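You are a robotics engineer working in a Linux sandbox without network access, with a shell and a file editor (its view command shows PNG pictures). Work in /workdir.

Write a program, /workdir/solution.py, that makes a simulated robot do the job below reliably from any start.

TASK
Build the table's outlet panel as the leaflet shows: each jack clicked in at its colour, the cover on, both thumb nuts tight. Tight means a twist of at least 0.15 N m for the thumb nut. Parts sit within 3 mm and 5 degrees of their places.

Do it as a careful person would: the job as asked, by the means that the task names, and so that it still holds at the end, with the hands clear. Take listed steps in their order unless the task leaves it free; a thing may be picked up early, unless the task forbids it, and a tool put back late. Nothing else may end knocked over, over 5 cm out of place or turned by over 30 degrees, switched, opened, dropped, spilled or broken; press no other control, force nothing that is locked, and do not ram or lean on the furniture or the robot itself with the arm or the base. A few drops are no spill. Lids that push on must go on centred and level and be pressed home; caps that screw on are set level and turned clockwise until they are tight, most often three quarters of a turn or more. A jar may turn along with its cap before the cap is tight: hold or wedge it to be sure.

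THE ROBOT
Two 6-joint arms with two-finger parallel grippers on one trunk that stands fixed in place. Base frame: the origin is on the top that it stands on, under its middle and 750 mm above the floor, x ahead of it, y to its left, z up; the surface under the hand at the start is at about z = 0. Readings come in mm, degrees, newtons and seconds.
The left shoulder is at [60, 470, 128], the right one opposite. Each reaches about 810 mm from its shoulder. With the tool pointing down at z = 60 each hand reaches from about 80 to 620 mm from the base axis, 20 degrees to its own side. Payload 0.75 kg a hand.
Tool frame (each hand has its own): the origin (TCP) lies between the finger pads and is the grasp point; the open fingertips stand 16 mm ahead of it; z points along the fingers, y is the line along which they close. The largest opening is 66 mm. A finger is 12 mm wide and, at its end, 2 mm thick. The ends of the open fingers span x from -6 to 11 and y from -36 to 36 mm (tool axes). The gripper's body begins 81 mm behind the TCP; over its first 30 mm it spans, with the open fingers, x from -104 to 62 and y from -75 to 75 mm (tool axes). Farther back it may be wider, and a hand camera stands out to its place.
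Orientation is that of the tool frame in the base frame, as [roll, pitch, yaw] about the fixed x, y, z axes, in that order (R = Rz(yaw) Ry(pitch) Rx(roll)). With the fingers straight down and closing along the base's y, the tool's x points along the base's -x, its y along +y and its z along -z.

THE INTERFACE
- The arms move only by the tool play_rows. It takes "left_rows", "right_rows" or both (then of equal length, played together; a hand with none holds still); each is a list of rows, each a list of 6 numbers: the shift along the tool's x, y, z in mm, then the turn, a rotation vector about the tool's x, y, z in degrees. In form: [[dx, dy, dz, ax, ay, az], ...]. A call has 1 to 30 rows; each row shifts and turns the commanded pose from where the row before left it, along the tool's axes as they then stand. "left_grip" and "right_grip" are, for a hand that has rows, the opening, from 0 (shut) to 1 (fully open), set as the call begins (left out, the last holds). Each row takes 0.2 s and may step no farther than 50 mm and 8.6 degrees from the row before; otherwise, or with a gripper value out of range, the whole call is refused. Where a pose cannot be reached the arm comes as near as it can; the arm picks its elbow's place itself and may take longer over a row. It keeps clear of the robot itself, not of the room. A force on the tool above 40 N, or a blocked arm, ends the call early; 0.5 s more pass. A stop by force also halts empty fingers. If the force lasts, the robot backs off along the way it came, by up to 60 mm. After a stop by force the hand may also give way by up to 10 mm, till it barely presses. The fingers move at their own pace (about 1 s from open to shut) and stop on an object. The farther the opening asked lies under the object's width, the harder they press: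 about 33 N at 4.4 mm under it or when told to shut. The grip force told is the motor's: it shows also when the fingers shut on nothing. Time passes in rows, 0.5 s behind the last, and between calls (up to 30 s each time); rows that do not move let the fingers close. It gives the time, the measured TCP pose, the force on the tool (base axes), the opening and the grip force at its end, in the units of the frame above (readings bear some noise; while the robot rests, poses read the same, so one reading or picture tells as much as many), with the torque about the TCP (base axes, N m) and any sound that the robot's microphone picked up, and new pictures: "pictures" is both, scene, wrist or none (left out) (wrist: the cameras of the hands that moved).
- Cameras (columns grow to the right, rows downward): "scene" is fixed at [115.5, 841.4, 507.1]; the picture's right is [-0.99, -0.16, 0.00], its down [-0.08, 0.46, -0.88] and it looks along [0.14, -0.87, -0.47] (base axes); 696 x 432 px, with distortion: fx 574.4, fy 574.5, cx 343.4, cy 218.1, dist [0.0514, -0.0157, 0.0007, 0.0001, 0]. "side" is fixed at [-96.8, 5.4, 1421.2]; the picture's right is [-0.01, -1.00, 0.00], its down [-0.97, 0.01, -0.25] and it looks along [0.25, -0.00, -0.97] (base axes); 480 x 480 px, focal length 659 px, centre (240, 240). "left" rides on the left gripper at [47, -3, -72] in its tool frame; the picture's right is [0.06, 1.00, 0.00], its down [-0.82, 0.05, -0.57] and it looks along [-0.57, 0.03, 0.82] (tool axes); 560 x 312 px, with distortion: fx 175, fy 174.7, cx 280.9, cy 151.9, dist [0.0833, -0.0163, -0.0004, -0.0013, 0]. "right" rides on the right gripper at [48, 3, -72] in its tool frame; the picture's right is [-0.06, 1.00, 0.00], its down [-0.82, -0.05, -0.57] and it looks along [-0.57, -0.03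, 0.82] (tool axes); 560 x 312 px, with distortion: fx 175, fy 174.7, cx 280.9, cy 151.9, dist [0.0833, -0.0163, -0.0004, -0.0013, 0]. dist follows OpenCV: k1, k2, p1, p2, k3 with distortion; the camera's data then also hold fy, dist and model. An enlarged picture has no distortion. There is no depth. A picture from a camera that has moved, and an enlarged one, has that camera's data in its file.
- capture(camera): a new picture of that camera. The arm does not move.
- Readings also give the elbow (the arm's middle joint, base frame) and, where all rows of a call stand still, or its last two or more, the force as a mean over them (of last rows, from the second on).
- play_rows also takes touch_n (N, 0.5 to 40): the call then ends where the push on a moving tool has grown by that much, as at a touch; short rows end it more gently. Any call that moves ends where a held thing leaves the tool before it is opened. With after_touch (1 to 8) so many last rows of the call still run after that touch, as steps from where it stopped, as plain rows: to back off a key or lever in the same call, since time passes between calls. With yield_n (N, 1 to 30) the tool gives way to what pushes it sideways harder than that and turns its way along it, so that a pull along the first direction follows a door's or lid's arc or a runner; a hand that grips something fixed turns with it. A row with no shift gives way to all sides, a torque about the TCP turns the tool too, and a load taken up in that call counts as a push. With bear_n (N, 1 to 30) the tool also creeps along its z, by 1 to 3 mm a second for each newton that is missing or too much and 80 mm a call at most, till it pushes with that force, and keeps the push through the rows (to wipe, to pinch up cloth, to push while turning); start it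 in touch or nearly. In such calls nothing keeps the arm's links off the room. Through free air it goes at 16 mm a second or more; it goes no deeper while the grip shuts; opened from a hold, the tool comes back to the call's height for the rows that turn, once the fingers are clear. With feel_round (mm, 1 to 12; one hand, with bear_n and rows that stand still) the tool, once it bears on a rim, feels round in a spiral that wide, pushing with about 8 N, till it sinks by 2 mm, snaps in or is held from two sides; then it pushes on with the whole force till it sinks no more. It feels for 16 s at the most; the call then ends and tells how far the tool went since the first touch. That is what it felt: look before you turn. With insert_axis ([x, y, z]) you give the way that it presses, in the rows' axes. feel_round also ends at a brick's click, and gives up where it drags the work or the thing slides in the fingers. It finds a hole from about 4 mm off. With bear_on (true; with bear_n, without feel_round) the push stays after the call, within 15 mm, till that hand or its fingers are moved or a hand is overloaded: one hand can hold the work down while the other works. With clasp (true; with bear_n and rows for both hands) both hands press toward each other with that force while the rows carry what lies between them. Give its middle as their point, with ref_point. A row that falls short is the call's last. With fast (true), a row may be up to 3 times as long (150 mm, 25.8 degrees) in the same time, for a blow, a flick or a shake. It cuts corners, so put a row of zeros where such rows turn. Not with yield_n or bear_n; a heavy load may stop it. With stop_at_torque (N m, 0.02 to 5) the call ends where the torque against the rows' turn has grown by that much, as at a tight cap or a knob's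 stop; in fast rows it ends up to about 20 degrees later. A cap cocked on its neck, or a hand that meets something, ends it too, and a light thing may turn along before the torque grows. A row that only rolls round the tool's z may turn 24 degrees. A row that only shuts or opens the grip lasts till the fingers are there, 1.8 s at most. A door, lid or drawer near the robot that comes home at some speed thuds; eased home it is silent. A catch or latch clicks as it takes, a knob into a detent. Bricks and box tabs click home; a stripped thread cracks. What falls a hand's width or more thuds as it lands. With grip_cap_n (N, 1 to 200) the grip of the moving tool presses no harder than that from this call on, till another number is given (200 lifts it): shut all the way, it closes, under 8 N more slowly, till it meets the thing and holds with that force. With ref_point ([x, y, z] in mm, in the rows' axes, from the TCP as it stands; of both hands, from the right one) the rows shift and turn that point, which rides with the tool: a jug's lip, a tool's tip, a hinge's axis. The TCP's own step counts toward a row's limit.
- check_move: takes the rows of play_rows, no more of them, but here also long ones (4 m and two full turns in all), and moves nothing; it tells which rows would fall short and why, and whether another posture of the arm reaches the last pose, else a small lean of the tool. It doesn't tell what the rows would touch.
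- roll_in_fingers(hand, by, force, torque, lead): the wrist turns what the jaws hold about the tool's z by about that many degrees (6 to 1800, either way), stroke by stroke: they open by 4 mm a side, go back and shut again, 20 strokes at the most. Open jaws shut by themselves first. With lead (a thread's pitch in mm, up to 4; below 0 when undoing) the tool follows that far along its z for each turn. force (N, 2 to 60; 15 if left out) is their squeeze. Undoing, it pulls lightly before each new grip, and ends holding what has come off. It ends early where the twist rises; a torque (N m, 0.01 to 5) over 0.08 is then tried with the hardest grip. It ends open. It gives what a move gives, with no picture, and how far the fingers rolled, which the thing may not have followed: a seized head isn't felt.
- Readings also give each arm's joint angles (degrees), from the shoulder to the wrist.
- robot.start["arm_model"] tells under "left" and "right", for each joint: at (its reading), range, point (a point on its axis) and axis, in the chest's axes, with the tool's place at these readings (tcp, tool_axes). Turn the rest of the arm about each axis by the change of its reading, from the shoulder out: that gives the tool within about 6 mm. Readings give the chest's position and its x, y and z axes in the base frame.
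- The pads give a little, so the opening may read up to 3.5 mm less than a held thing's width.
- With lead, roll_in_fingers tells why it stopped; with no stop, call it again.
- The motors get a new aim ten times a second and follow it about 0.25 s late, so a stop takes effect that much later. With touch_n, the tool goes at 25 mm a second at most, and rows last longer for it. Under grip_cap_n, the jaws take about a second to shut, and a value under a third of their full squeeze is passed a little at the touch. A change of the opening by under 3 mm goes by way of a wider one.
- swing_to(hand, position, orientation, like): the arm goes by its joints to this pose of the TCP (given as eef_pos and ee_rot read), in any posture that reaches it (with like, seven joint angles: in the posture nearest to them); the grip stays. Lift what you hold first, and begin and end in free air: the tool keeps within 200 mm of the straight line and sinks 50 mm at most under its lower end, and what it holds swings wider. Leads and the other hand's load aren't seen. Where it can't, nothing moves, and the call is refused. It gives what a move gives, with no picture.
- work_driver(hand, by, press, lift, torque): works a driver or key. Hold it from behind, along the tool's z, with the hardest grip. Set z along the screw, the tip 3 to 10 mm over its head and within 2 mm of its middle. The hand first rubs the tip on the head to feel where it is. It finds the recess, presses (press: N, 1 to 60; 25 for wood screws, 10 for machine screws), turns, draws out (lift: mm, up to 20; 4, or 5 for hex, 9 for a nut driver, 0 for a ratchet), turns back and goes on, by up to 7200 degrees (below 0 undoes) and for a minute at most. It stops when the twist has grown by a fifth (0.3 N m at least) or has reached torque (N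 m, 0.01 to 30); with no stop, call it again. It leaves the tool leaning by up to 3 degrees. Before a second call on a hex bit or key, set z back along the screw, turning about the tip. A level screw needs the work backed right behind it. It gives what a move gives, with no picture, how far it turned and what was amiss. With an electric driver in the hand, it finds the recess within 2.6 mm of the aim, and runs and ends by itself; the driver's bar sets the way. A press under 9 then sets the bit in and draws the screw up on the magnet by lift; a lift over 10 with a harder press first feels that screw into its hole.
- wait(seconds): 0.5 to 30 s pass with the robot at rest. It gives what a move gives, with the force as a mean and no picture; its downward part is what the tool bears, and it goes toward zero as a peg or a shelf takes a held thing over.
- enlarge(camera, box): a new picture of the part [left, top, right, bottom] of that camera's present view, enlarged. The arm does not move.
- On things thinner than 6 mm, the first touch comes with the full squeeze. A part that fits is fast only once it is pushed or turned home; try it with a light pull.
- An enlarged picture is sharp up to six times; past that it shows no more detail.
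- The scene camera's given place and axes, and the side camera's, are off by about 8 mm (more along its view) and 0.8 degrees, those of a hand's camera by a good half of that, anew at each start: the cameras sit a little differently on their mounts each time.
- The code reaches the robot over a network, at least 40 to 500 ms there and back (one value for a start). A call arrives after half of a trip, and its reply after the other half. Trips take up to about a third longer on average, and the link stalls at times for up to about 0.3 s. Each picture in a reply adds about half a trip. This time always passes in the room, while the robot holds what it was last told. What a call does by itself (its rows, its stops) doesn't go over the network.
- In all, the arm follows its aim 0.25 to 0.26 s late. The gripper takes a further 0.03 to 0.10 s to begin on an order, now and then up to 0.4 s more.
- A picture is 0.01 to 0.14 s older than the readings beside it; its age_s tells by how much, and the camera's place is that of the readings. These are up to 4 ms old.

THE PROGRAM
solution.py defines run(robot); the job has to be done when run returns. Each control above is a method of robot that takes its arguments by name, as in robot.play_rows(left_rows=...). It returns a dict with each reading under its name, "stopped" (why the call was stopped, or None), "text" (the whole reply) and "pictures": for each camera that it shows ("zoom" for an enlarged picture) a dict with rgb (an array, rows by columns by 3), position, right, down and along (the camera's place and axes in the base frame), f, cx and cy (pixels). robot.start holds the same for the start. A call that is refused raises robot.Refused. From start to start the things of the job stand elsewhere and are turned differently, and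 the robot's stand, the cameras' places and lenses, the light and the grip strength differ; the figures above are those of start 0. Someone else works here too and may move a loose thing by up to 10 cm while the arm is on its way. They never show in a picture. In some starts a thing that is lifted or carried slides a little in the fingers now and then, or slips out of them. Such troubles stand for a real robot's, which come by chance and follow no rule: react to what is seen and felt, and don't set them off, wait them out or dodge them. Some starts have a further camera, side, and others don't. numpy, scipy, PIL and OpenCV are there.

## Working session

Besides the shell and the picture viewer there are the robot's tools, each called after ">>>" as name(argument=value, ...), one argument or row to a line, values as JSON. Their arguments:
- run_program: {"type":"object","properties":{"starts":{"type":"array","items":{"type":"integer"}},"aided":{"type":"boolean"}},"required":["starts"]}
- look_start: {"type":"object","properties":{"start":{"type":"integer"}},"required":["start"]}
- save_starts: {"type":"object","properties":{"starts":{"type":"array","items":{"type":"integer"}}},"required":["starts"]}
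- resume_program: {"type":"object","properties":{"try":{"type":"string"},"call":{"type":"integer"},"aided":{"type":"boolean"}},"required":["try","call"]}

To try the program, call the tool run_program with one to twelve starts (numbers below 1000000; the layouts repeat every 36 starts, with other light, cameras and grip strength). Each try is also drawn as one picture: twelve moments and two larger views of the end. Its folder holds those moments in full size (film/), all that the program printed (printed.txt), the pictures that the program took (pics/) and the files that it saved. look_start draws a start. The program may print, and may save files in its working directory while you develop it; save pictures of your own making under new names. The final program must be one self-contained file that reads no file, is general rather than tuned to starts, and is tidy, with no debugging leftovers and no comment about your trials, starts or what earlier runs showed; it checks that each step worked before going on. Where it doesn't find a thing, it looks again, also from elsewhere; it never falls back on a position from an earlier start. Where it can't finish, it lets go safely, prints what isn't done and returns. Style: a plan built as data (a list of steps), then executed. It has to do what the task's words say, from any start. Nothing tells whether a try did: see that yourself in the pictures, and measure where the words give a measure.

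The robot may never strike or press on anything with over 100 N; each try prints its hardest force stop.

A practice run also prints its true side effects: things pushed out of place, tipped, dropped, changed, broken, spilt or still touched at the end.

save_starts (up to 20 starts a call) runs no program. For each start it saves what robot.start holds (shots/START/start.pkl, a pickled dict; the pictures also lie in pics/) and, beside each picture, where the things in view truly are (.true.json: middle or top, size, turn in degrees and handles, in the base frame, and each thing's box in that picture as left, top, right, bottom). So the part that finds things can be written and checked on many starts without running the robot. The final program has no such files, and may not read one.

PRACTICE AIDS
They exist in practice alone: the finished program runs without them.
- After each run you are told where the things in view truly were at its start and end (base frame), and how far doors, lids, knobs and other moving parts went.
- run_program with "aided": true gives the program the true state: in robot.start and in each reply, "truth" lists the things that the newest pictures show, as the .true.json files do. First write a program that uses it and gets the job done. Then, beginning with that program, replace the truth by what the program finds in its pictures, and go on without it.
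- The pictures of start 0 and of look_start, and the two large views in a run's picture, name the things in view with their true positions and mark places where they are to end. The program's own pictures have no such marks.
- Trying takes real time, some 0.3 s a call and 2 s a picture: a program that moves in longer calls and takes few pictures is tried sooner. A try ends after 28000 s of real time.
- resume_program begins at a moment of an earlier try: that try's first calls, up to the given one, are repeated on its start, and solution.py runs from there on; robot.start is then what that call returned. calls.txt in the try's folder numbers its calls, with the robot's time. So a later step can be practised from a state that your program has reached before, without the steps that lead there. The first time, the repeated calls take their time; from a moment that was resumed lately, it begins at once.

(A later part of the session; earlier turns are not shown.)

```bash
cd /workdir; cat src/k_fit.py
```

```text
# ---------------------------------------------------------------- fitting the parts

NUT_TORQUE, NUT_PITCH, NUT_SINK, NUT_GRIP, ROLL_RANGE = 0.22, 1.0, 4.7, 5.5, 155.0
NUDGES = np.array(list(product(np.linspace(-2, 2, 21), repeat=2)))


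def bell(offsets, width):
    return np.exp(-0.5 * norm(offsets / width) ** 2)


class Odds:
    """Where a way in most likely is, given the tries that missed it; nudge is the best next aim, off the seat.

    A hand that presses on a rim gives way outward, so the way in is sought on the inward side."""

    def __init__(self, play, hold, inward, whim):
        self.play, self.inward = play, inward
        self.odds = bell((NUDGES - 0.3 * inward / play - whim) @ levelled(hold)[:2, :2], (0.7, 0.5))
        self.nudge = self.best_nudge()

    def best_nudge(self):
        return pose((*(self.play * NUDGES[(bell(NUDGES[:, None] - NUDGES, 0.6) @ self.odds).argmax()]), 0))

    def missed_at(self, reached):
        for miss in (reached[:2, 3] + 0.8 * self.inward, self.nudge[:2, 3]):
            self.odds *= 1 - 0.45 * bell(NUDGES - miss / self.play, 0.6)
        self.nudge = self.best_nudge()


class Fitter(Handler):
    """The actions of the plan. Each takes a thing, the base that it goes on, and its seat in the base's frame."""

    def __init__(self, robot):
        super().__init__(robot)
        self.jacks = []

    def sight(self, view, base, shift=1.0):
        """Measures where the panel lies in the frame of the arm that took this view."""
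        below = apply(inv(self.chassis.T), self.busy.tool[:3, 3]) * (1, 1, 0)
        spread = spread_of((shift, shift, 1.5), (0.3, 0.3, shift / 4), below)
        others = self.around(view, self.chassis, *(thing for thing in self.things if thing.fitted))
        T, found, _ = fit(view, self.panel(), levelled(self.chassis.T), spread, others, searches=2 + (shift > 2))
        note("  chassis", "%.2f" % found, step_of(inv(levelled(self.chassis.T)) @ T))
        if found < 0.4:
            raise Trouble("the chassis is not where it was")
        self.shift_panel(T)
        if base is not self.chassis:
            spread = spread_of((0.6, 0.6, 0.2), (0.2, 0.2, 0.7))
            T, found, _ = fit(view, base.shape, base.T, spread, self.around(view, base), searches=1)
            note("  base", "%.2f" % found, step_of(inv(base.T) @ T))
            base.T = T if found > 0.4 else base.T

    def offset(self, goal):
        """The held thing's pose in the frame of its goal."""
        return inv(goal) @ self.busy.tool @ inv(self.hold)

    def miss(self, goal):
        """How far the held thing's foot is at most from lying over its goal."""
        size = self.held.shape.size * (self.held.name != "nut")
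        corners = np.array([(x, y, 0) for x in (-0.5, 0.5) for y in (-0.5, 0.5)]) * size
        note("  miss", step_of(self.offset(goal)))
        return abs(apply(self.offset(goal), corners) - corners)[:, :2].max()

    def line_up(self, base, seat, far, least):
        """Brings the held thing close over its seat; tells whether the pictures show it there."""
        arm, kind = self.busy, KINDS[self.held.name]
        for attempt in range(7):
            arm.settle_on(raised(base.T @ seat @ self.hold, kind.height), max(24, kind.clear + 5 - kind.height))
            view = arm.picture()
            if self.feel_hold(view.together_with(far)) < least:
                return False
            self.sight(view, base)
            if self.offset(base.T @ seat)[2, 3] > kind.height + 6:
                return False
            if self.miss(base.T @ seat) < (0.65 if kind.height < 40 else 0.9) + 0.15 * attempt:
                return True
        return False

    def sinks(self, goal, gates):
        """Lowers the held thing gate by gate, so that it never bears hard on a rim; tells whether it passed all."""
        arm = self.busy
        for aim, limit in gates:
            arm.move(raised(goal @ self.hold, aim), 3)
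            if arm.opening < self.grasp.width / 2:
                raise Trouble(f"the {self.held.name} left the fingers")
            if self.offset(goal)[2, 3] > limit:
                return False
        return True

    def goes_in(self, base, aim):
        """One try at the way in: whether the held thing got home, or None if it could not be lined up."""
        kind = KINDS[self.held.name]
        far, near, clearest = self.hover(base.T @ aim, kind.clear + 8)
        if clearest < 0.5:
            return None
        self.sight(near, base, 2.5)
        return self.sinks(base.T @ aim, kind.gates) if self.line_up(base, aim, far, max(clearest - 0.25, 0.5)) else None

    def lower_into(self, base, seat, holds=lambda: True):
        """Brings the held thing down into its seat, until it is home and holds there."""
        arm, name, goal, blind = self.busy, self.held.name, base.T @ seat, 0
        inward = (inv(goal) @ arm.drawn_in(goal, 1))[:2, 3]
        odds = Odds(KINDS[name].play, self.hold, inward, self.dice.normal(0, 0.1 * min(self.tries, 4), 2))
        for _ in range(8 if lean_of(self.hold) > 163 else 4):
            home = self.goes_in(base, seat @ odds.nudge)
            note("down", name, odds.nudge[:2, 3], step_of(self.offset(base.T @ seat)), arm.reply[arm.hand + "_force"], home)
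            if home is not None:
                odds.missed_at(self.offset(base.T @ seat))
            if home and holds():
                return
            arm.must(arm.lift())
            blind += home is None
            if blind == 3:
                break
        raise Trouble(f"the {name} does not go in")

    def check_seat(self, thing, base, seat):
        """Marks the thing as fitted if a picture shows it in its seat."""
        view, thing.T = self.busy.picture(), base.T @ seat
        self.sight(view, base, 2.5)
        thing.T = base.T @ seat
        self.expect(view, thing, 2.5, 2)
        off = step_of(inv(base.T @ seat) @ thing.T)
        note("SEATED", thing.name, off)
        if norm(off[:2]) > 3 or abs(off[2]) > 3.3 or norm(off[3:]) > 4.5:
            raise Trouble(f"the {thing.name} is not in its seat")
        thing.T, thing.fitted = base.T @ seat, True

    def insert(self, thing, base, seat):
        if not thing.fitted:
            seat = self.fetch(thing, base, seat)
            self.lower_into(base, seat)
            self.let_go()
            self.check_seat(thing, base, seat)
        self.secure_jacks()

    def jiggle(self, T, width, reach):
        """Circles round T with the fingers loosely astride a thing, to slide it off a rim that it is caught on."""
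        arm = self.busy
        arm.hold_still(3, opening=width + 5)
        stops = [pose(reach * about_z(yaw_of(T) + angle)[:, 0]) @ T for angle in np.r_[0:360:30, 360:-1:-30]] + [T]
        arm.must(arm.follow(*((arm.joints_for(stop, arm.wish[5]), 4) for stop in stops)))

    def settles(self, base, seat):
        """Lets the held thing loose on its stud and jiggles it; takes it again unless a picture shows it down."""
        arm, thing = self.busy, self.held
        arm.ease()
        for reach in (5, 6, 7):
            self.jiggle(raised(base.T @ seat @ self.hold, 4), self.grasp.width, reach)
            view = arm.picture()
            self.sight(view, base, 2.5)
            fits = [examine(view, thing.name, raised(base.T @ seat, z), 1, 1, self.around(view, thing)) for z in (0, 4, 8)]
            note("loose", reach, ["%.2f" % t.score for t in fits], step_of(inv(base.T @ seat) @ max(fits, key=lambda t: t.score).T))
            if (inv(base.T @ seat) @ max(fits, key=lambda t: t.score).T)[2, 3] < 3:
                return True
        arm.must(arm.move(raised(base.T @ seat @ self.hold, 8), 4))
        arm.hold_still(1, opening=0)
        arm.hold_still(2)
        return False

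    def thread_on(self, thing, base, seat):
        """Lowers a block over its stud, and settles it in its bay."""
        if not thing.fitted:
            seat = self.fetch(thing, base, seat)
            self.lower_into(base, seat, lambda: self.settles(base, seat))
            self.let_go()
            self.check_seat(thing, base, seat)
        self.secure_jacks()

    def gap_under(self, view, cover, x):
        """How far above its seat the view shows the cover to be, at this place along the chassis."""
        inside = self.panel(without=cover)
        below = fit(view, inside, self.chassis.T, spread_of((1, 1, 2), (0.3, 0.05, 0.2), (x, 0, 30)), [(cover.shape, cover.T)])[0]
        seen = fit(view, cover.shape, raised(below, COVER_FOOT + 2), spread_of((1, 1, 2.5), (0.3, 0.05, 0.2), (x, 0, 20)), [(inside, below)])[0]
        note("GAP", x, apply(inv(below) @ seen, (x, 0, 0))[2] - COVER_FOOT, round(lean_of(self.busy.tool) - 180), round(yaw_of(inv(below) @ self.busy.tool)))
        return apply(inv(below) @ seen, (x, 0, 0))[2] - COVER_FOOT

    def bed_down(self, cover, base, x):
        """Jiggles the cover at this place along it, as long as a close view shows it caught on a module there."""
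        holds = [holding(heading, tilt, (x, 0, COVER_FOOT + 12)) for heading in (0, 180) for tilt in range(-30, 31, 5)]
        room, width = self.room(cover), cover.shape.size[1]
        arm, hold = min(product(self.arms, holds), key=lambda pair: (
            posture(pair[0], base.T @ pair[1]) + room.cost(base.T @ pair[1], FULL_OPENING) - lean_of(pair[1])))
        self.use(arm)
        arm.travel(arm.joints_for(raised(base.T @ hold, 65)), opening=FULL_OPENING)
        for reach in (5, 6, 7, None):
            arm.settle_on(raised(base.T @ hold, 32), 20, opening=FULL_OPENING)
            view = arm.picture()
            self.sight(view, base, 2.5)
            if self.gap_under(view, cover, x) < 2.1:
                return
            if reach:
                arm.must(arm.move(base.T @ hold, 5))
                self.jiggle(base.T @ hold, width, reach)
        cover.fitted = False
        raise Trouble("the cover stays caught on a module")

    def put_on(self, thing, base, seat):
        """Fits the cover, and sees that both its ends are down."""
        self.insert(thing, base, seat)
        for x in (-115, 115):
            self.bed_down(thing, base, x)

    def jacks_fast(self):
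        """Whether every jack in its port was heard to click in, and none to pop out again."""
        heard = "".join(arm.heard for arm in self.arms)
        return heard.count("snap") - heard.count("pop") >= len(self.jacks)

    def push_until_click(self, T):
        """Leads the tool ever farther beyond T, so that it pushes ever harder, until no click is missing."""
        arm = self.busy
        for beyond in (0, 5, 10):
            stopped = arm.move(raised(T, -beyond), 3)
            note("push", beyond, step_of(inv(T) @ arm.tool)[:3], arm.reply[arm.hand + "_force"], arm.heard)
            if stopped or self.jacks_fast():
                break

    def press(self, thing):
        """Presses on a jack's top with both fingertips."""
        top, options = raised(inv(self.chassis.T) @ thing.T, thing.shape.size[2]), []
        for arm, heading, tilt in product(self.arms, (0, 180), range(-30, 31, 5)):
            hold = holding(heading, tilt, np.zeros(3))
            lowest = min((apply(hold, (FINGER_X + x, 0, FINGER_TIP)) for x in (-5, 5)), key=lambda p: p[2])
            T = top @ pose(-lowest * (0.7 if tilt else 0, 0, 1)) @ hold
            options.append((posture(arm, self.chassis.T @ T) + abs(tilt) / 3 + 5 * (arm is not self.busy), arm, T))
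        _, arm, T = min(options, key=lambda option: option[0])
        note("PRESS", thing.name)
        self.use(arm)
        arm.travel(arm.joints_for(raised(self.chassis.T @ T, 40)), opening=10.6)
        self.sight(arm.picture(), self.chassis, 2.5)
        for _ in range(2):
            arm.settle_on(raised(self.chassis.T @ T, 12), 20)
        self.push_until_click(raised(self.chassis.T @ T, -4))
        arm.must(arm.lift())
        arm.hold_still(3, opening=30)

    def secure_jacks(self):
        """Presses the jacks, the latest first, while a click is missing; tells whether all are then fast."""
        for jack in self.jacks[::-1]:
            if not self.jacks_fast():
                self.press(jack)
        return self.jacks_fast()

    def click_in(self, thing, base, seat):
        if not thing.fitted:
            seat = self.fetch(thing, base, seat)
            self.lower_into(base, seat)
            thing.T, thing.fitted = base.T @ seat, True
            self.jacks.append(thing)
            self.push_until_click(raised(thing.T @ self.hold, -4))
            self.let_go()
        if not (self.secure_jacks() or self.secure_jacks()):
            thing.fitted = False
            self.jacks.remove(thing)
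            raise Trouble(f"the {thing.name} did not click in")

    def twist(self):
        """Turns the held nut clockwise through the wrist's range; tells whether it resisted as a tight one does."""
        arm = self.busy
        stopped = arm.follow((np.r_[arm.wish[:5], ROLL_RANGE], 40), stop_at_torque=NUT_TORQUE)
        note("twist", arm.q[5], step_of(inv(self.chassis.T @ flat(np.sign(apply(inv(self.chassis.T), arm.tool[:3, 3])[0]) * STUD_X, 0, COVER_TOP)) @ arm.tool @ pose((0, 0, FINGER_TIP)))[:3], arm.reply[arm.hand + "_force"], arm.reply[arm.hand + "_ft_torque"][2] * 100, (stopped or "")[:60])
        return "torque" in stopped if stopped else arm.reply[arm.hand + "_ft_torque"][2] > NUT_TORQUE

    def pull(self):
        """Leads the tool a little way up; returns the force that holds it back, the joints' friction included."""
        arm = self.busy
        arm.follow((arm.joints_for(raised(arm.tool, 10), arm.q[5]), 3))
        return -arm.hold_still(3)[arm.hand + "_mean force"][2]

    def spare_reach(self, T):
        """How much farther out than on a nut at T a hand that points down could still work, up to 20 mm."""
        def works(arm, farther):
            tool = pose(apply(T, (0, 0, FINGER_TIP + 10)), down(arm.bearing(T[:3, 3])[0]))
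            return np.isfinite(posture(arm, arm.drawn_in(tool, -farther)))

        return next((farther for farther in range(20, -100, -2) if any(works(arm, farther) for arm in self.arms)), -100)

    def draw_near(self, base, seat):
        """Takes the panel by its cover and swings it a little about its other end, to bring this seat within reach."""
        pivot = flat(-seat[0, 3], 0, 0)
        swings = [pivot @ flat(0, 0, 0, angle) @ inv(pivot) for angle in sorted(range(-12, 13), key=abs)]
        swing = max(swings, key=lambda swing: self.spare_reach(base.T @ swing @ seat))
        cover = self.part_for("cover", base.T)
        on_base = inv(base.T) @ cover.T
        grasp = next((grasp for grasp in grasps(self.arms, cover, cover.T, self.room(cover), True)
                      if np.isfinite(posture(grasp.arm, base.T @ swing @ on_base @ grasp.hold))), None)
        note("DRAW", self.spare_reach(base.T @ seat), yaw_of(swing))
        if grasp is None:
            raise Trouble("the stud is out of reach")
        self.pick(cover, grasp)
        goal, cover.T = levelled(cover.T) @ inv(on_base) @ swing @ on_base, base.T @ on_base
        grasp.arm.must(grasp.arm.move(goal @ grasp.hold, 3))
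        self.shift_panel(base.T @ swing)
        self.let_go()
        self.find_panel()

    def start_nut(self, thing, base, seat):
        """Sets a nut on its stud and gives it a first turn, until a light pull shows that the thread has taken it."""
        start = self.fetch(thing, base, raised(seat, STUD_TOP - COVER_TOP - NUT_SINK))
        arm = self.busy
        start = start @ flat(0, 0, 0, arm.joints_for(base.T @ start @ self.hold)[5] + ROLL_RANGE)
        far = self.hover(base.T @ start, 20)[0]
        self.sight(far, base, 2.5)
        stud = base.T @ levelled(seat)
        seen, found, _ = fit(far, STUD, stud, spread_of((0.8, 0.8, 0.3), 0.01), searches=1)
        note("stud", "%.2f" % found, step_of(inv(stud) @ seen)[:3])
        start = pose((*(inv(stud) @ seen)[:2, 3] * 0.8 * (found > 0.45), 0)) @ start
        friction = self.pull()

        def holds():
            arm.move(raised(arm.tool_at(arm.wish), -3), 3)
            self.twist()
            wander = norm(self.offset(base.T @ start)[:2, 3])
            drag = self.pull() - friction
            note("THREAD", wander, drag, friction)
            if wander < 3.5 and drag > 3.5:
                return True
            arm.follow((np.r_[arm.joints_for(raised(arm.tool, 1))[:5], -ROLL_RANGE - 14], 40))
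            if wander > 3.5:
                raise Trouble("the nut missed its stud and may sit crooked in the fingers")
            return False

        self.lower_into(base, start, holds)
        thing.T, thing.fitted = raised(base.T @ start, -NUT_PITCH), True
        self.let_go()

    def regrip(self, thing, base, seat):
        """Takes the nut on its stud anew, with the wrist turned back; returns how high it stands above its seat."""
        arm = self.busy
        hold = holding(0, 0, (0, 0, NUT_GRIP)) @ pose((FINGER_X, 0, 0))
        hold = flat(0, 0, 0, arm.joints_for(base.T @ seat @ hold)[5] + ROLL_RANGE) @ hold
        arm.travel(arm.joints_for(raised(base.T @ seat @ hold, 50), -ROLL_RANGE), opening=36)
        for attempt in range(4):
            arm.settle_on(raised(base.T @ seat @ hold, 18), 20)
            view = arm.picture()
            self.sight(view, base, 1 if attempt else 3)
            miss = step_of(inv(raised(base.T @ seat @ hold, 18)) @ arm.tool)
            if norm(miss[:2]) < 1:
                break
        T, found, _ = fit(view, thing.shape, thing.T, spread_of((0.8, 0.8, 2), 0.3))
        height = (inv(base.T @ seat) @ T)[2, 3]
        note("regrip", attempt, miss[:3], "%.2f" % found, height)
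        if found < 0.4:
            raise Trouble("the nut is not seen on its stud")
        arm.must(arm.move(base.T @ seat @ hold, 4))
        arm.hold_still(1, opening=0)
        arm.hold_still(1)
        thing.T = raised(base.T @ seat, max(height - NUT_PITCH, 0))
        self.held, self.grasp = thing, Grasp(arm, hold, thing.shape.size[0], 36, 0)
        return height

    def tighten(self, thing, base, seat):
        """Turns a started nut stroke by stroke, until it is down and has stopped two strokes running."""
        self.use(min(self.arms, key=lambda arm: arm.bearing((base.T @ seat)[:3, 3])[1]))
        stops = 0
        for _ in range(14):
            height = self.regrip(thing, base, seat)
            stops = stops + 1 if self.twist() and height < 3.5 else 0
            self.let_go()
            if stops == 2:
                thing.T = base.T @ seat
                return
        raise Trouble("the nut does not get tight")

    def part_for(self, name, place):
        """The part of that name that already sits at this place, or else a loose one."""
        def usable():
            return [t for t in self.things if t.name == name and (not t.fitted or norm(t.T[:2, 3] - place[:2, 3]) < 10)]

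        if not usable():
            self.find_all([name] + [thing.name for thing in self.things])
        if not usable():
            raise Trouble(f"the {name} was not found")
        return max(usable(), key=lambda thing: thing.fitted)

    def recover(self, thing):
        """Frees the hand after a trouble, and finds the panel and the thing again."""
        self.free_hand()
        self.find_panel()
        if thing and (not thing.fitted or thing.name == "nut"):
            view = self.look_at(thing.middle, 200, slant=15) if thing.fitted or self.tries % 3 else None
            if not (view and self.relocate(view, thing, 4, 4, 0.45 if thing.fitted else 0.6 - 0.02 * self.tries)):
                self.find_again(thing)

    def screw_on(self, thing, base, seat):
        if self.spare_reach(base.T @ seat) < 4:
            self.draw_near(base, seat)
        if not thing.fitted:
            self.start_nut(thing, base, seat)
        self.tighten(thing, base, seat)

    def carry_out(self, action, part, base, seat):
        base, thing = next(thing for thing in [self.chassis] + self.things if thing.name == base), None
        for self.tries in range(9):
            try:
                if self.tries:
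                    self.recover(thing)
                thing = self.part_for(part, base.T @ flat(*seat))
                return action(self, thing, base, flat(*seat))
            except (Trouble, self.robot.Refused) as trouble:
                print(f"Trouble: {trouble}.")
                note("TROUBLE", trouble)
        raise Trouble(f"the {part} could not be fitted")

    def withdraw(self):
        """Lets go of anything still held, and takes both hands well clear."""
        for action in [self.free_hand] * (self.busy is not None) + [arm.park for arm in self.arms]:
            for _ in range(2):
                try:
                    action()
                    break
                except (Trouble, self.robot.Refused) as trouble:
                    print(f"Trouble: {trouble}.")
```

```bash
cd /workdir; cat src/j_work.py src/z_plan.py dev/e20.py; cat dev/logger.py
```

```text
# ---------------------------------------------------------------- handling the parts

FIRM_HOLD = (0.5, 0.25, 0.6, 0.4, 0.4, 0.3)
SLIP_LAG = 45.0


def in_part(spread, hold):
    """A spread given in the tool's axes, about the fingertips, as one in the held part's axes."""
    return spread_of(spread[:3], spread[3:], apply(hold, (FINGER_X, 0, FINGER_TIP - 4)), hold[:3, :3])


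class Handler(Bench):
    """Takes parts up and moves them. hold is the tool's pose in the held part's frame."""

    def __init__(self, robot):
        super().__init__(robot)
        self.held = self.grasp = self.gripped = self.hold = self.taken_from = None
        self.dice, self.asked, self.blocked = np.random.default_rng(0), {}, []

    def come_over(self, thing, grasp, height, spread, level=None):
        """Centres the open fingers above the thing; level is the height of what it stands on, where that is known."""
        arm = grasp.arm
        if arm.cramped(thing.T):
            arm.hold_still(3, opening=grasp.opening)
        for _ in range(4):
            arm.settle_on(raised(thing.T @ grasp.hold, height), 20, opening=grasp.opening)
            view = arm.picture()
            self.expect(view, thing, *spread)
            if level is not None:
                top = thing.shape.size[2]
                thing.T[:3, 3] = view.on_plane(view.pixels(apply(thing.T, (0, 0, top))), level + top) - top * thing.T[:3, 2]
            miss = inv(raised(thing.T @ grasp.hold, height)) @ arm.tool
            note("over", step_of(miss))
            if norm(miss[:2, 3]) < (1.5 if level is None else 0.7) and norm(turn_of(miss[:3, :3])) < 2:
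                break

    def touch_down(self, thing, grasp):
        """The height of what the thing stands on, felt with the open fingers."""
        arm = grasp.arm
        for depth in (1, 4, 7):
            T = raised(thing.T @ grasp.hold, -depth)
            arm.must(arm.move(T, 4))
            if arm.tool[2, 3] > T[2, 3] + 3:
                break
        level = apply(arm.tool, (FINGER_X, 0, FINGER_TIP))[2]
        note("level", level, thing.T[2, 3], arm.reply[arm.hand + "_force"])
        if level > TRAY_FLOOR + 3.5:
            raise Trouble(f"the fingers met something beside the {thing.name}")
        return level

    def pick(self, thing, grasp):
        arm, top = grasp.arm, corners_of(thing.shape, thing.T)[:, 2].max()
        rough, fine = (4, 3), (1.5, 1)
        if thing.name == "cover":
            end = min((apply(thing.T, (x, 0, top)) for x in (-150, 150)), key=lambda p: arm.bearing(p)[1])
            self.expect(self.look_at(end, 190, arm), thing, 4, 1)
            rough, fine = (1, 0.5), (0.5, 0.3)
        self.use(arm)
        over = top + 8 - apply(thing.T @ grasp.hold, (FINGER_X, 0, FINGER_TIP))[2]
        arm.travel(arm.joints_for(raised(thing.T @ grasp.hold, over + 43)), opening=grasp.opening + 20, may_fall_short=True)
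        self.expect(arm.picture(WIDE_BOX), thing, *rough)
        self.come_over(thing, grasp, over, fine)
        if thing.name == "nut" and thing.upright and grasp.square and not thing.askew and thing.T[2, 3] < 12:
            self.come_over(thing, grasp, over, fine, self.touch_down(thing, grasp))
        stopped = arm.move(thing.T @ grasp.hold, 5)
        self.blocked += [arm.tool] * bool(stopped)
        arm.must(stopped)
        arm.hold_still(1, opening=0)
        arm.hold_still(2)
        off = step_of(inv(thing.T @ grasp.hold) @ arm.tool)
        note("shut", arm.opening, grasp.width, off)
        if thing.askew or not grasp.square:
            grasp = grasp._replace(width=max(arm.opening + 1, thing.shape.size.min()))
        if abs(arm.opening + 1 - grasp.width) > 3.5:
            raise Trouble(f"the fingers did not close on the {thing.name}")
        self.held, self.grasp, self.taken_from, thing.askew = thing, grasp, thing.T, False
        self.gripped = self.hold = grasp.hold @ step(off * (1, 0, 1, 0, 1, 0))

    def hover(self, T, height):
        """Carries the held thing over T, and finds from two pictures how it sits in the fingers."""
        arm, thing = self.grasp.arm, self.held
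        depth = self.hold[2, 3] if thing.upright else 30
        arm.travel(arm.joints_for(raised(T @ self.hold, height + 32)), TRAVEL_HEIGHT + depth + 5)
        far = arm.picture()
        arm.settle_on(raised(T @ self.hold, height), 20)
        near = arm.picture()
        found = self.feel_hold(near.together_with(far), may_have_slid=True)
        return far, near, found

    def feel_hold(self, view, may_have_slid=False):
        """Updates the hold from a view; returns how well that shows the thing."""
        arm, thing = self.grasp.arm, self.held
        prior, slide = arm.tool @ inv(self.gripped), KINDS[thing.name].slide
        T, found, _ = fit(view, thing.shape, prior, in_part(np.minimum(FIRM_HOLD, slide), self.gripped), searches=0)
        if may_have_slid:
            slid, better, _ = fit(view, thing.shape, prior, in_part(slide, self.gripped), searches=3)
            note("  wide", "%.2f %.2f" % (found, better), step_of(inv(prior) @ slid))
            if better > found + 0.02:
                T, found, self.gripped = slid, better, inv(slid) @ arm.tool
        if found > 0.5:
            self.hold, thing.T = inv(T) @ arm.tool, T
        note("  hold", "%.2f" % found, step_of(inv(self.gripped) @ self.hold))
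        return found

    def let_go(self, play=7):
        arm, thing = self.grasp.arm, self.held
        thing.T, self.held = thing.T if thing.fitted else arm.tool @ inv(self.hold), None
        arm.ease()
        arm.hold_still(3, opening=self.grasp.width + play)
        arm.must(arm.lift())

    def set_down(self, T):
        arm, thing = self.grasp.arm, self.held
        self.hover(T, 14)
        arm.must(arm.move(raised(T @ self.hold, -4), 3))
        note("set", step_of(inv(T) @ arm.tool @ inv(self.hold)))
        self.let_go(14)
        thing.T = pose((*thing.T[:2, 3], T[2, 3]), T[:3, :3])

    def spots(self, thing):
        """Clear places on the table, those first that both arms reach well."""
        room = self.room(thing)
        ring = np.array([(r * np.cos(a), r * np.sin(a), 4) for r in (0, 15) for a in np.arange(0, 6, 1.0)])
        disc = np.array([(x, y, 2) for x in range(-32, 33, 3) for y in range(-32, 33, 3) if np.hypot(x, y) < 33])
        spots = []
        for x in range(110, 500, 20):
            for y in range(-200, 201, 20):
                gap = min(room.gap(ring + (x, y, 0) + (0, 0, 12)), self.leaflet.foot - x - 30)
                if gap > 25 and room.gap(ring + (x, y, 0)) > 9:
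                    spots.append((max(arm.bearing((x, y))[1] for arm in self.arms) - 2 * min(gap, 34) + max(0, 170 - np.hypot(x, y)), x, y))
        for _, x, y in sorted(spots):
            if self.clutter(disc + (x, y, 0)) < 0.02:
                yield x, y

    def permits(self, grasp, place):
        """Whether the robot would let the hand come down on a thing at this place."""
        T = place @ grasp.hold
        question = (grasp.arm, T.round(1).tobytes(), round(grasp.opening))
        if grasp.arm.cramped(T) and question not in self.asked:
            self.use(grasp.arm)
            self.asked[question] = grasp.arm.keeps_clear(T, (80, 55, 30, -2), grasp.opening)
        return self.asked.get(question, True)

    def best_from(self, T, choices, goals, room):
        return best_route(choices, goals, room, lambda grasp: self.permits(grasp, T))

    def choices(self, thing, room, fitting):
        """The unblocked grasps of a resting thing: low ones avoid rims, and after a failure their order is shuffled."""
        found = []
        for grasp in grasps(self.arms, thing, thing.T, room, fitting):
            T = thing.T @ grasp.hold
            if any(norm(T[:2, 3] - B[:2, 3]) < 15 and abs(T[:3, 1] @ B[:3, 1]) > 0.9 for B in self.blocked):
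                continue
            tips = [(FINGER_X + x, side * (grasp.opening / 2 + y), FINGER_TIP) for x in (-4, 0, 4) for y in (0, 2, 4) for side in (-1, 1)]
            tips = apply(T, tips)
            rims = 150 * self.clutter(tips) if tips[:, 2].mean() < TRAY_FLOOR + 6 else 0
            found.append(grasp._replace(cost=grasp.cost + rims + self.dice.uniform(0, 8) * self.tries))
        return [grasp._replace(cost=grasp.cost - 4 * self.tries) for grasp in sorted(found, key=lambda grasp: grasp.cost)]

    def stops(self, thing, T, x, y):
        """The poses at this spot that are a quarter turn nearer to upright than T, or upright as well."""
        ways = [rest for rest, _ in rests(thing.name, True)][1:3] if lean_of(T) > 135 else [np.eye(4)]
        return [flat(x, y, 0, yaw) @ way for yaw, way in product(range(0, 360, 30), ways)]

    def onward(self, thing, stop, goals, room):
        """The cost of going on from a stop: to a goal if the thing stands upright there, else by tipping it."""
        if lean_of(stop) < 30:
            return best_route(grasps(self.arms, thing, stop, room, True), goals, room)[0]
        tipped = self.stops(thing, stop, *Thing(thing.name, stop).middle[:2])
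        return lean_of(stop) / 90 * (45 + best_route(grasps(self.arms, thing, stop, room, False), tipped, room)[0])

    def way_out(self, thing, room):
        """The (cost, grasp, place) by which a thing at an arm's foot is dragged out from there."""
        bearing = min((arm.bearing(thing.middle) for arm in self.arms), key=lambda polar: polar[1])[0]
        places = [pose(45 * about_z(bearing + aside)[:, 0]) @ thing.T for aside in (0, 25, -25, 50, -50)]
        places = [T for T in places if room.gap(corners_of(thing.shape, raised(T, 3))) > 3]
        places.sort(key=lambda T: self.clutter(apply(T, thing.shape.points) * (1, 1, 0)) > 0.03)
        return self.best_from(thing.T, skew_grasps(self.arms, thing, room), places[:1], room)

    def route(self, thing, goals, moves):
        """The next (grasp, place, whether that is one of the goals) on the way of a thing that was moved so often."""
        room, best = self.room(thing), (np.inf, None, None, False)
        if thing.upright and (thing.name == "cover" or not thing.askew):
            best = self.best_from(thing.T, self.choices(thing, room, True), goals, room) + (True,)
        if best[0] < {"barrier": 130, "cover": 1e6}.get(thing.name, 45):
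            return best[1:]
        choices = (thing.name == "nut" and thing.upright and self.choices(thing, room, True)) or self.choices(thing, room, False)
        as_it_rests, unsure = inv(underside(thing.shape, thing.T)), thing.askew and not thing.upright
        for count, (x, y) in zip(range(24 * bool(choices)), self.spots(thing)):
            stops = [(15 + 100 * unsure, stop) for stop in self.stops(thing, thing.T, x, y)]
            stops += [(15 + 30 * moves, flat(x, y, 0, yaw) @ as_it_rests) for yaw in range(0, 360, 30) if not thing.upright]
            for toll, stop in stops:
                if best_route(choices, [stop], room)[0] + toll + lean_of(stop) / 2 < best[0]:
                    cost, grasp, _ = self.best_from(thing.T, choices, [stop], room)
                    cost += toll + self.onward(thing, stop, goals, room) if grasp else 0
                    best = (cost, grasp, stop, False) if cost < best[0] else best
            if (best[0] < 70 and not best[3]) or (count >= 5 and best[1]):
                break
        return best[1:] if best[1] else self.way_out(thing, room)[1:] + (False,)

    def make_room(self, thing):
        """Moves the loose thing that stands nearest to this one out of the way."""
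        def gap(other):
            return norm(apply(other.T, other.shape.points)[:, :2] - thing.middle[:2]).min()

        for other in sorted((t for t in self.things if t is not thing and not t.fitted and gap(t) < 55), key=gap):
            room = self.room(other)
            if other.name == "cover":
                stops = [flat(x, y, 0, yaw_of(other.T) + yaw) for x in range(150, 320, 15) for y in (-60, 0, 60) for yaw in (0, -12, 12)]
                feet = [apply(stop, other.shape.points[::3]) * (1, 1, 0) + (0, 0, 12) for stop in stops]
                stops = [stop for _, stop in sorted(((self.clutter(foot[::9]), stop) for stop, foot in zip(stops, feet)
                         if room.gap(foot) > 8 and norm(foot - thing.middle).min() > 50), key=lambda pair: pair[0])][:6]
            else:
                way = inv(underside(other.shape, other.T))
                stops = [flat(x, y, 0, yaw) @ way for _, (x, y) in zip(range(6), self.spots(other)) for yaw in range(0, 360, 45)]
            _, grasp, stop = self.best_from(other.T, self.choices(other, room, other.upright), stops, room)
            note("ROOM", other.name, gap(other), grasp is not None)
            if grasp:
                self.pick(other, grasp)
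                grasp.arm.must(grasp.arm.lift())
                return self.set_down(stop)
        raise Trouble(f"there is no way to take the {thing.name}")

    def fetch(self, thing, base, seat):
        """Takes the thing up in the way that suits its seat; returns the seat as turned."""
        for moves in range(8):
            self.shift_panel(levelled(self.chassis.T))
            if not thing.ends_known:
                self.tell_ends(thing)
            lay, was_askew = not thing.upright, thing.askew
            grasp, goal, last = self.route(thing, [base.T @ seat @ flat(0, 0, 0, a) for a in KINDS[thing.name].turns], moves)
            if grasp is None:
                self.blocked = []
                self.make_room(thing)
                self.find_again(thing)
                continue
            note("ROUTE", thing.name, grasp.arm.hand, round(lean_of(thing.T @ grasp.hold) - 180), grasp.width, round(grasp.cost), last, goal[:2, 3], "lean", round(lean_of(thing.T)), round(lean_of(goal)), "" if grasp.square else "SKEW")
            self.pick(thing, grasp)
            if grasp.square:
                grasp.arm.must(grasp.arm.lift())
                if last:
                    return inv(base.T) @ goal
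                self.set_down(goal)
            else:
                grasp.arm.must(grasp.arm.move(pose(goal[:3, 3] - self.taken_from[:3, 3]) @ grasp.arm.tool_at(grasp.arm.wish), 4))
                self.let_go(14)
            if not grasp.square or was_askew or (lay and thing.upright):
                self.find_again(thing)
        raise Trouble(f"the {thing.name} could not be brought within reach")

    def free_hand(self):
        """Puts down what the working hand still holds, and lifts the hand clear."""
        arm, thing = self.busy, self.held
        arm.hold_still(2)
        arm.lose_aim()
        loose = thing and not thing.fitted
        if loose:
            thing.T = arm.tool @ inv(self.hold)
        if loose and arm.opening > self.grasp.width / 2:
            arm.must(arm.lift())
            room, grasp = self.room(thing), self.grasp._replace(hold=self.hold, cost=0)
            ways = (np.eye(4), inv(underside(thing.shape, self.taken_from)))
            stops = [flat(x, y, 0, yaw) @ way for _, (x, y) in zip(range(4), self.spots(thing)) for yaw in range(0, 360, 45) for way in ways]
            stop = None if thing.name == "cover" else best_route([grasp], stops, room)[2]
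            self.set_down(self.taken_from if stop is None else stop)
        else:
            if loose and thing.name != "cover":
                back = (self.taken_from - thing.T)[:3, 3] * (1, 1, 0)
                thing.T = pose(back * SLIP_LAG / max(norm(back), SLIP_LAG)) @ thing.T
            self.held = None
            arm.hold_still(3, opening=arm.opening + 7)
            arm.must(arm.lift())
# ---------------------------------------------------------------- the plan

Step = namedtuple("Step", "action part base seat")
PLAN = [
    Step(Fitter.insert, "barrier", "chassis", (0, 0, BAY_FLOOR)),
    Step(Fitter.insert, "mains", "chassis", (-124.4, 0, BAY_FLOOR)),
    Step(Fitter.insert, "mains", "chassis", (-76.9, 0, BAY_FLOOR)),
    Step(Fitter.insert, "fuse", "chassis", (-40.65, 0, BAY_FLOOR)),
    Step(Fitter.insert, "charger", "chassis", (-15.65, 0, BAY_FLOOR)),
    Step(Fitter.insert, "video", "chassis", (15.65, 0, BAY_FLOOR)),
    Step(Fitter.insert, "blank", "chassis", (135.65, 0, BAY_FLOOR)),
    Step(Fitter.insert, "white carrier", "chassis", (51.9, 0, BAY_FLOOR)),
    Step(Fitter.insert, "black carrier", "chassis", (99.4, 0, BAY_FLOOR)),
    Step(Fitter.click_in, "red jack", "white carrier", (-PORT_X, PORT_Y, PORT_FLOOR)),
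    Step(Fitter.click_in, "yellow jack", "white carrier", (PORT_X, PORT_Y, PORT_FLOOR)),
    Step(Fitter.click_in, "blue jack", "black carrier", (-PORT_X, PORT_Y, PORT_FLOOR)),
    Step(Fitter.click_in, "green jack", "black carrier", (PORT_X, PORT_Y, PORT_FLOOR)),
    Step(Fitter.thread_on, "end block", "chassis", (STUD_X, 0, BAY_FLOOR)),
    Step(Fitter.thread_on, "end block", "chassis", (-STUD_X, 0, BAY_FLOOR)),
    Step(Fitter.put_on, "cover", "chassis", (0, 0, COVER_FOOT)),
    Step(Fitter.screw_on, "nut", "chassis", (STUD_X, 0, COVER_TOP)),
    Step(Fitter.screw_on, "nut", "chassis", (-STUD_X, 0, COVER_TOP)),
]


def run(robot):
    fitter, left_to_do = Fitter(robot), list(PLAN)
    try:
        fitter.calibrate()
        fitter.find_all([step.part for step in PLAN])
        while left_to_do:
            fitter.carry_out(*left_to_do[0])
            left_to_do.pop(0)
        print("The outlet panel is built.")
    except Exception as trouble:
        note("FAIL", traceback.format_exc()[-1500:])
        print(f"Stopped: {trouble}. Not fitted: {', '.join(step.part for step in left_to_do)}.")
    fitter.withdraw()
_run=run; _co=Fitter.carry_out; CAP=[10**9,0]; T0=time.time()
class Cap(Exception): pass
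_ga0=Proxy.__getattr__
def _capped(s,name):
    if s.n>CAP[0] or (CAP[0]<10**9 and time.time()-T0>LIMIT*60): CAP[0]=10**9; raise Cap('cap')
    return _ga0(s,name)
Proxy.__getattr__=_capped
def _carry(b,*step):
    i=PLAN.index(Step(*step))
    if i==0: dump(b,'cal')
    if i in SUB.get(start_no(),range(18)):
        CAP[0]=PX[0].n+PER_STEP
        try: _co(b,*step)
        except (Cap,Trouble) as t:
            CAP[0]=10**9; print('GAVE UP',i,t); note('GAVEUP',i,t); CAP[1]+=1
            if CAP[1]>2 or time.time()-T0>LIMIT*60: raise
            b.withdraw()
        CAP[0]=10**9; dump(b,i)
Fitter.carry_out=_carry
def run(robot):
    import resource
    robot=Proxy(robot); t0=time.time()
    import cProfile; pr=cProfile.Profile(time.process_time) if start_no() in PROFILE else None
    try: pr.runcall(_run,robot) if pr else _run(robot)
    finally:
        if pr: pr.dump_stats('prof.out')
        print('t',robot.t,round(time.time()-t0),round(time.process_time()),resource.getrusage(0).ru_maxrss//1000,'MB'); save()
import pickle, time, traceback, json, glob, os
np.set_printoptions(suppress=True,linewidth=200,precision=1)
LOG=[]; NOTES=[]; PX=[None]
class Proxy:
    def __init__(s,r): s.r=r; s.start=r.start; s.Refused=r.Refused; s.n=0; s.t=0; PX[0]=s
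    def __getattr__(s,name):
        f=getattr(s.r,name)
        def g(**k):
            r=f(**k); s.n+=1; s.t=r.get('time_s',s.t)
            LOG.append(('call',s.n,name,k,{**r,'pictures':{c:{a:b for a,b in p.items() if a!='rgb'} for c,p in (r.get('pictures') or {}).items()}}))
            snd=[(a,b) for a,b in r.items() if 'sound' in a or 'heard' in a or 'micro' in a]+[l for l in r.get('text','').split('\n') if 'click' in l or 'thud' in l or 'crack' in l]
            if r.get('stopped') or snd: note('reply',name,r.get('stopped'),snd)
            return r
        return g
def note(*a):
    NOTES.append('%d %.0f '%(PX[0].n,PX[0].t)+' '.join(('%.1f'%x if isinstance(x,float) else str(x)) for x in a)); open('notes.txt','a').write(NOTES[-1]+'\n')
_fit=fit
def fit(view,shape,prior,spread,others=(),searches=2):
    r=_fit(view,shape,prior,spread,others,searches)
    nm=lambda sh:([n for n,s in SHAPES.items() if s is sh]+[None])[0]
    LOG.append(('fit',PX[0].n,nm(shape),view.camera,prior,r,spread,[(nm(s),T) for s,T in others],[(-2*s.corners[0,4:,1].max(),T) for s,T in view.fingers],searches)); return r
def save(): pickle.dump(LOG,open('log.pkl','wb'))
NAMES={'outlet chassis':'chassis','outlet cover':'cover','barrier':'barrier','end block':'end block','mains module':'mains','fuse module':'fuse','charger module':'charger','video module':'video','blank module':'blank'}
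def start_no(): return int(os.getcwd().split('start')[-1].split('_')[0])
def truth(s):
    th={}
    for f in sorted(glob.glob(f'/workdir/shots/{s%36}/pics/*.true.json'),key=lambda f:'side' not in f):
        for t in json.load(open(f))['things']: th.setdefault((t['name'],tuple(t['centre'])),t)
    out=[]; car=['white carrier','black carrier']; jk=['red jack','yellow jack','blue jack']
    for t in th.values():
        n=NAMES.get(t['name']) or (car.pop(0) if 'carrier' in t['name'] else jk.pop(0))
        out.append((n,flat(*t['centre'][:2],t['foot_top_z'][0],t['yaw']),t['tilt']))
    return out
def dump(b,tag):
    st=dict(n=PX[0].n,place=b.calibration.place,arms=[{k:v for k,v in a.__dict__.items() if k not in('robot','kin','reply','leaflet')} for a in b.arms],things=[(t.name,t.T,t.fitted) for t in b.things],chassis=b.chassis.T,busy=b.arms.index(b.busy) if b.busy else None)
    pickle.dump(st,open('state_%s.pkl'%tag,'wb')); note('state',tag)
def restore(b,path):
    st=pickle.load(open(path,'rb')); b.calibration.place=st['place']
    for a,d in zip(b.arms,st['arms']): a.__dict__.update(d)
    b.things=[]
    for n,T,f in st['things']: b.things.append(Thing(n,T)); b.things[-1].fitted=f
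    b.chassis=Thing('chassis',st['chassis']); b.busy=None if st['busy'] is None else b.arms[st['busy']]
```

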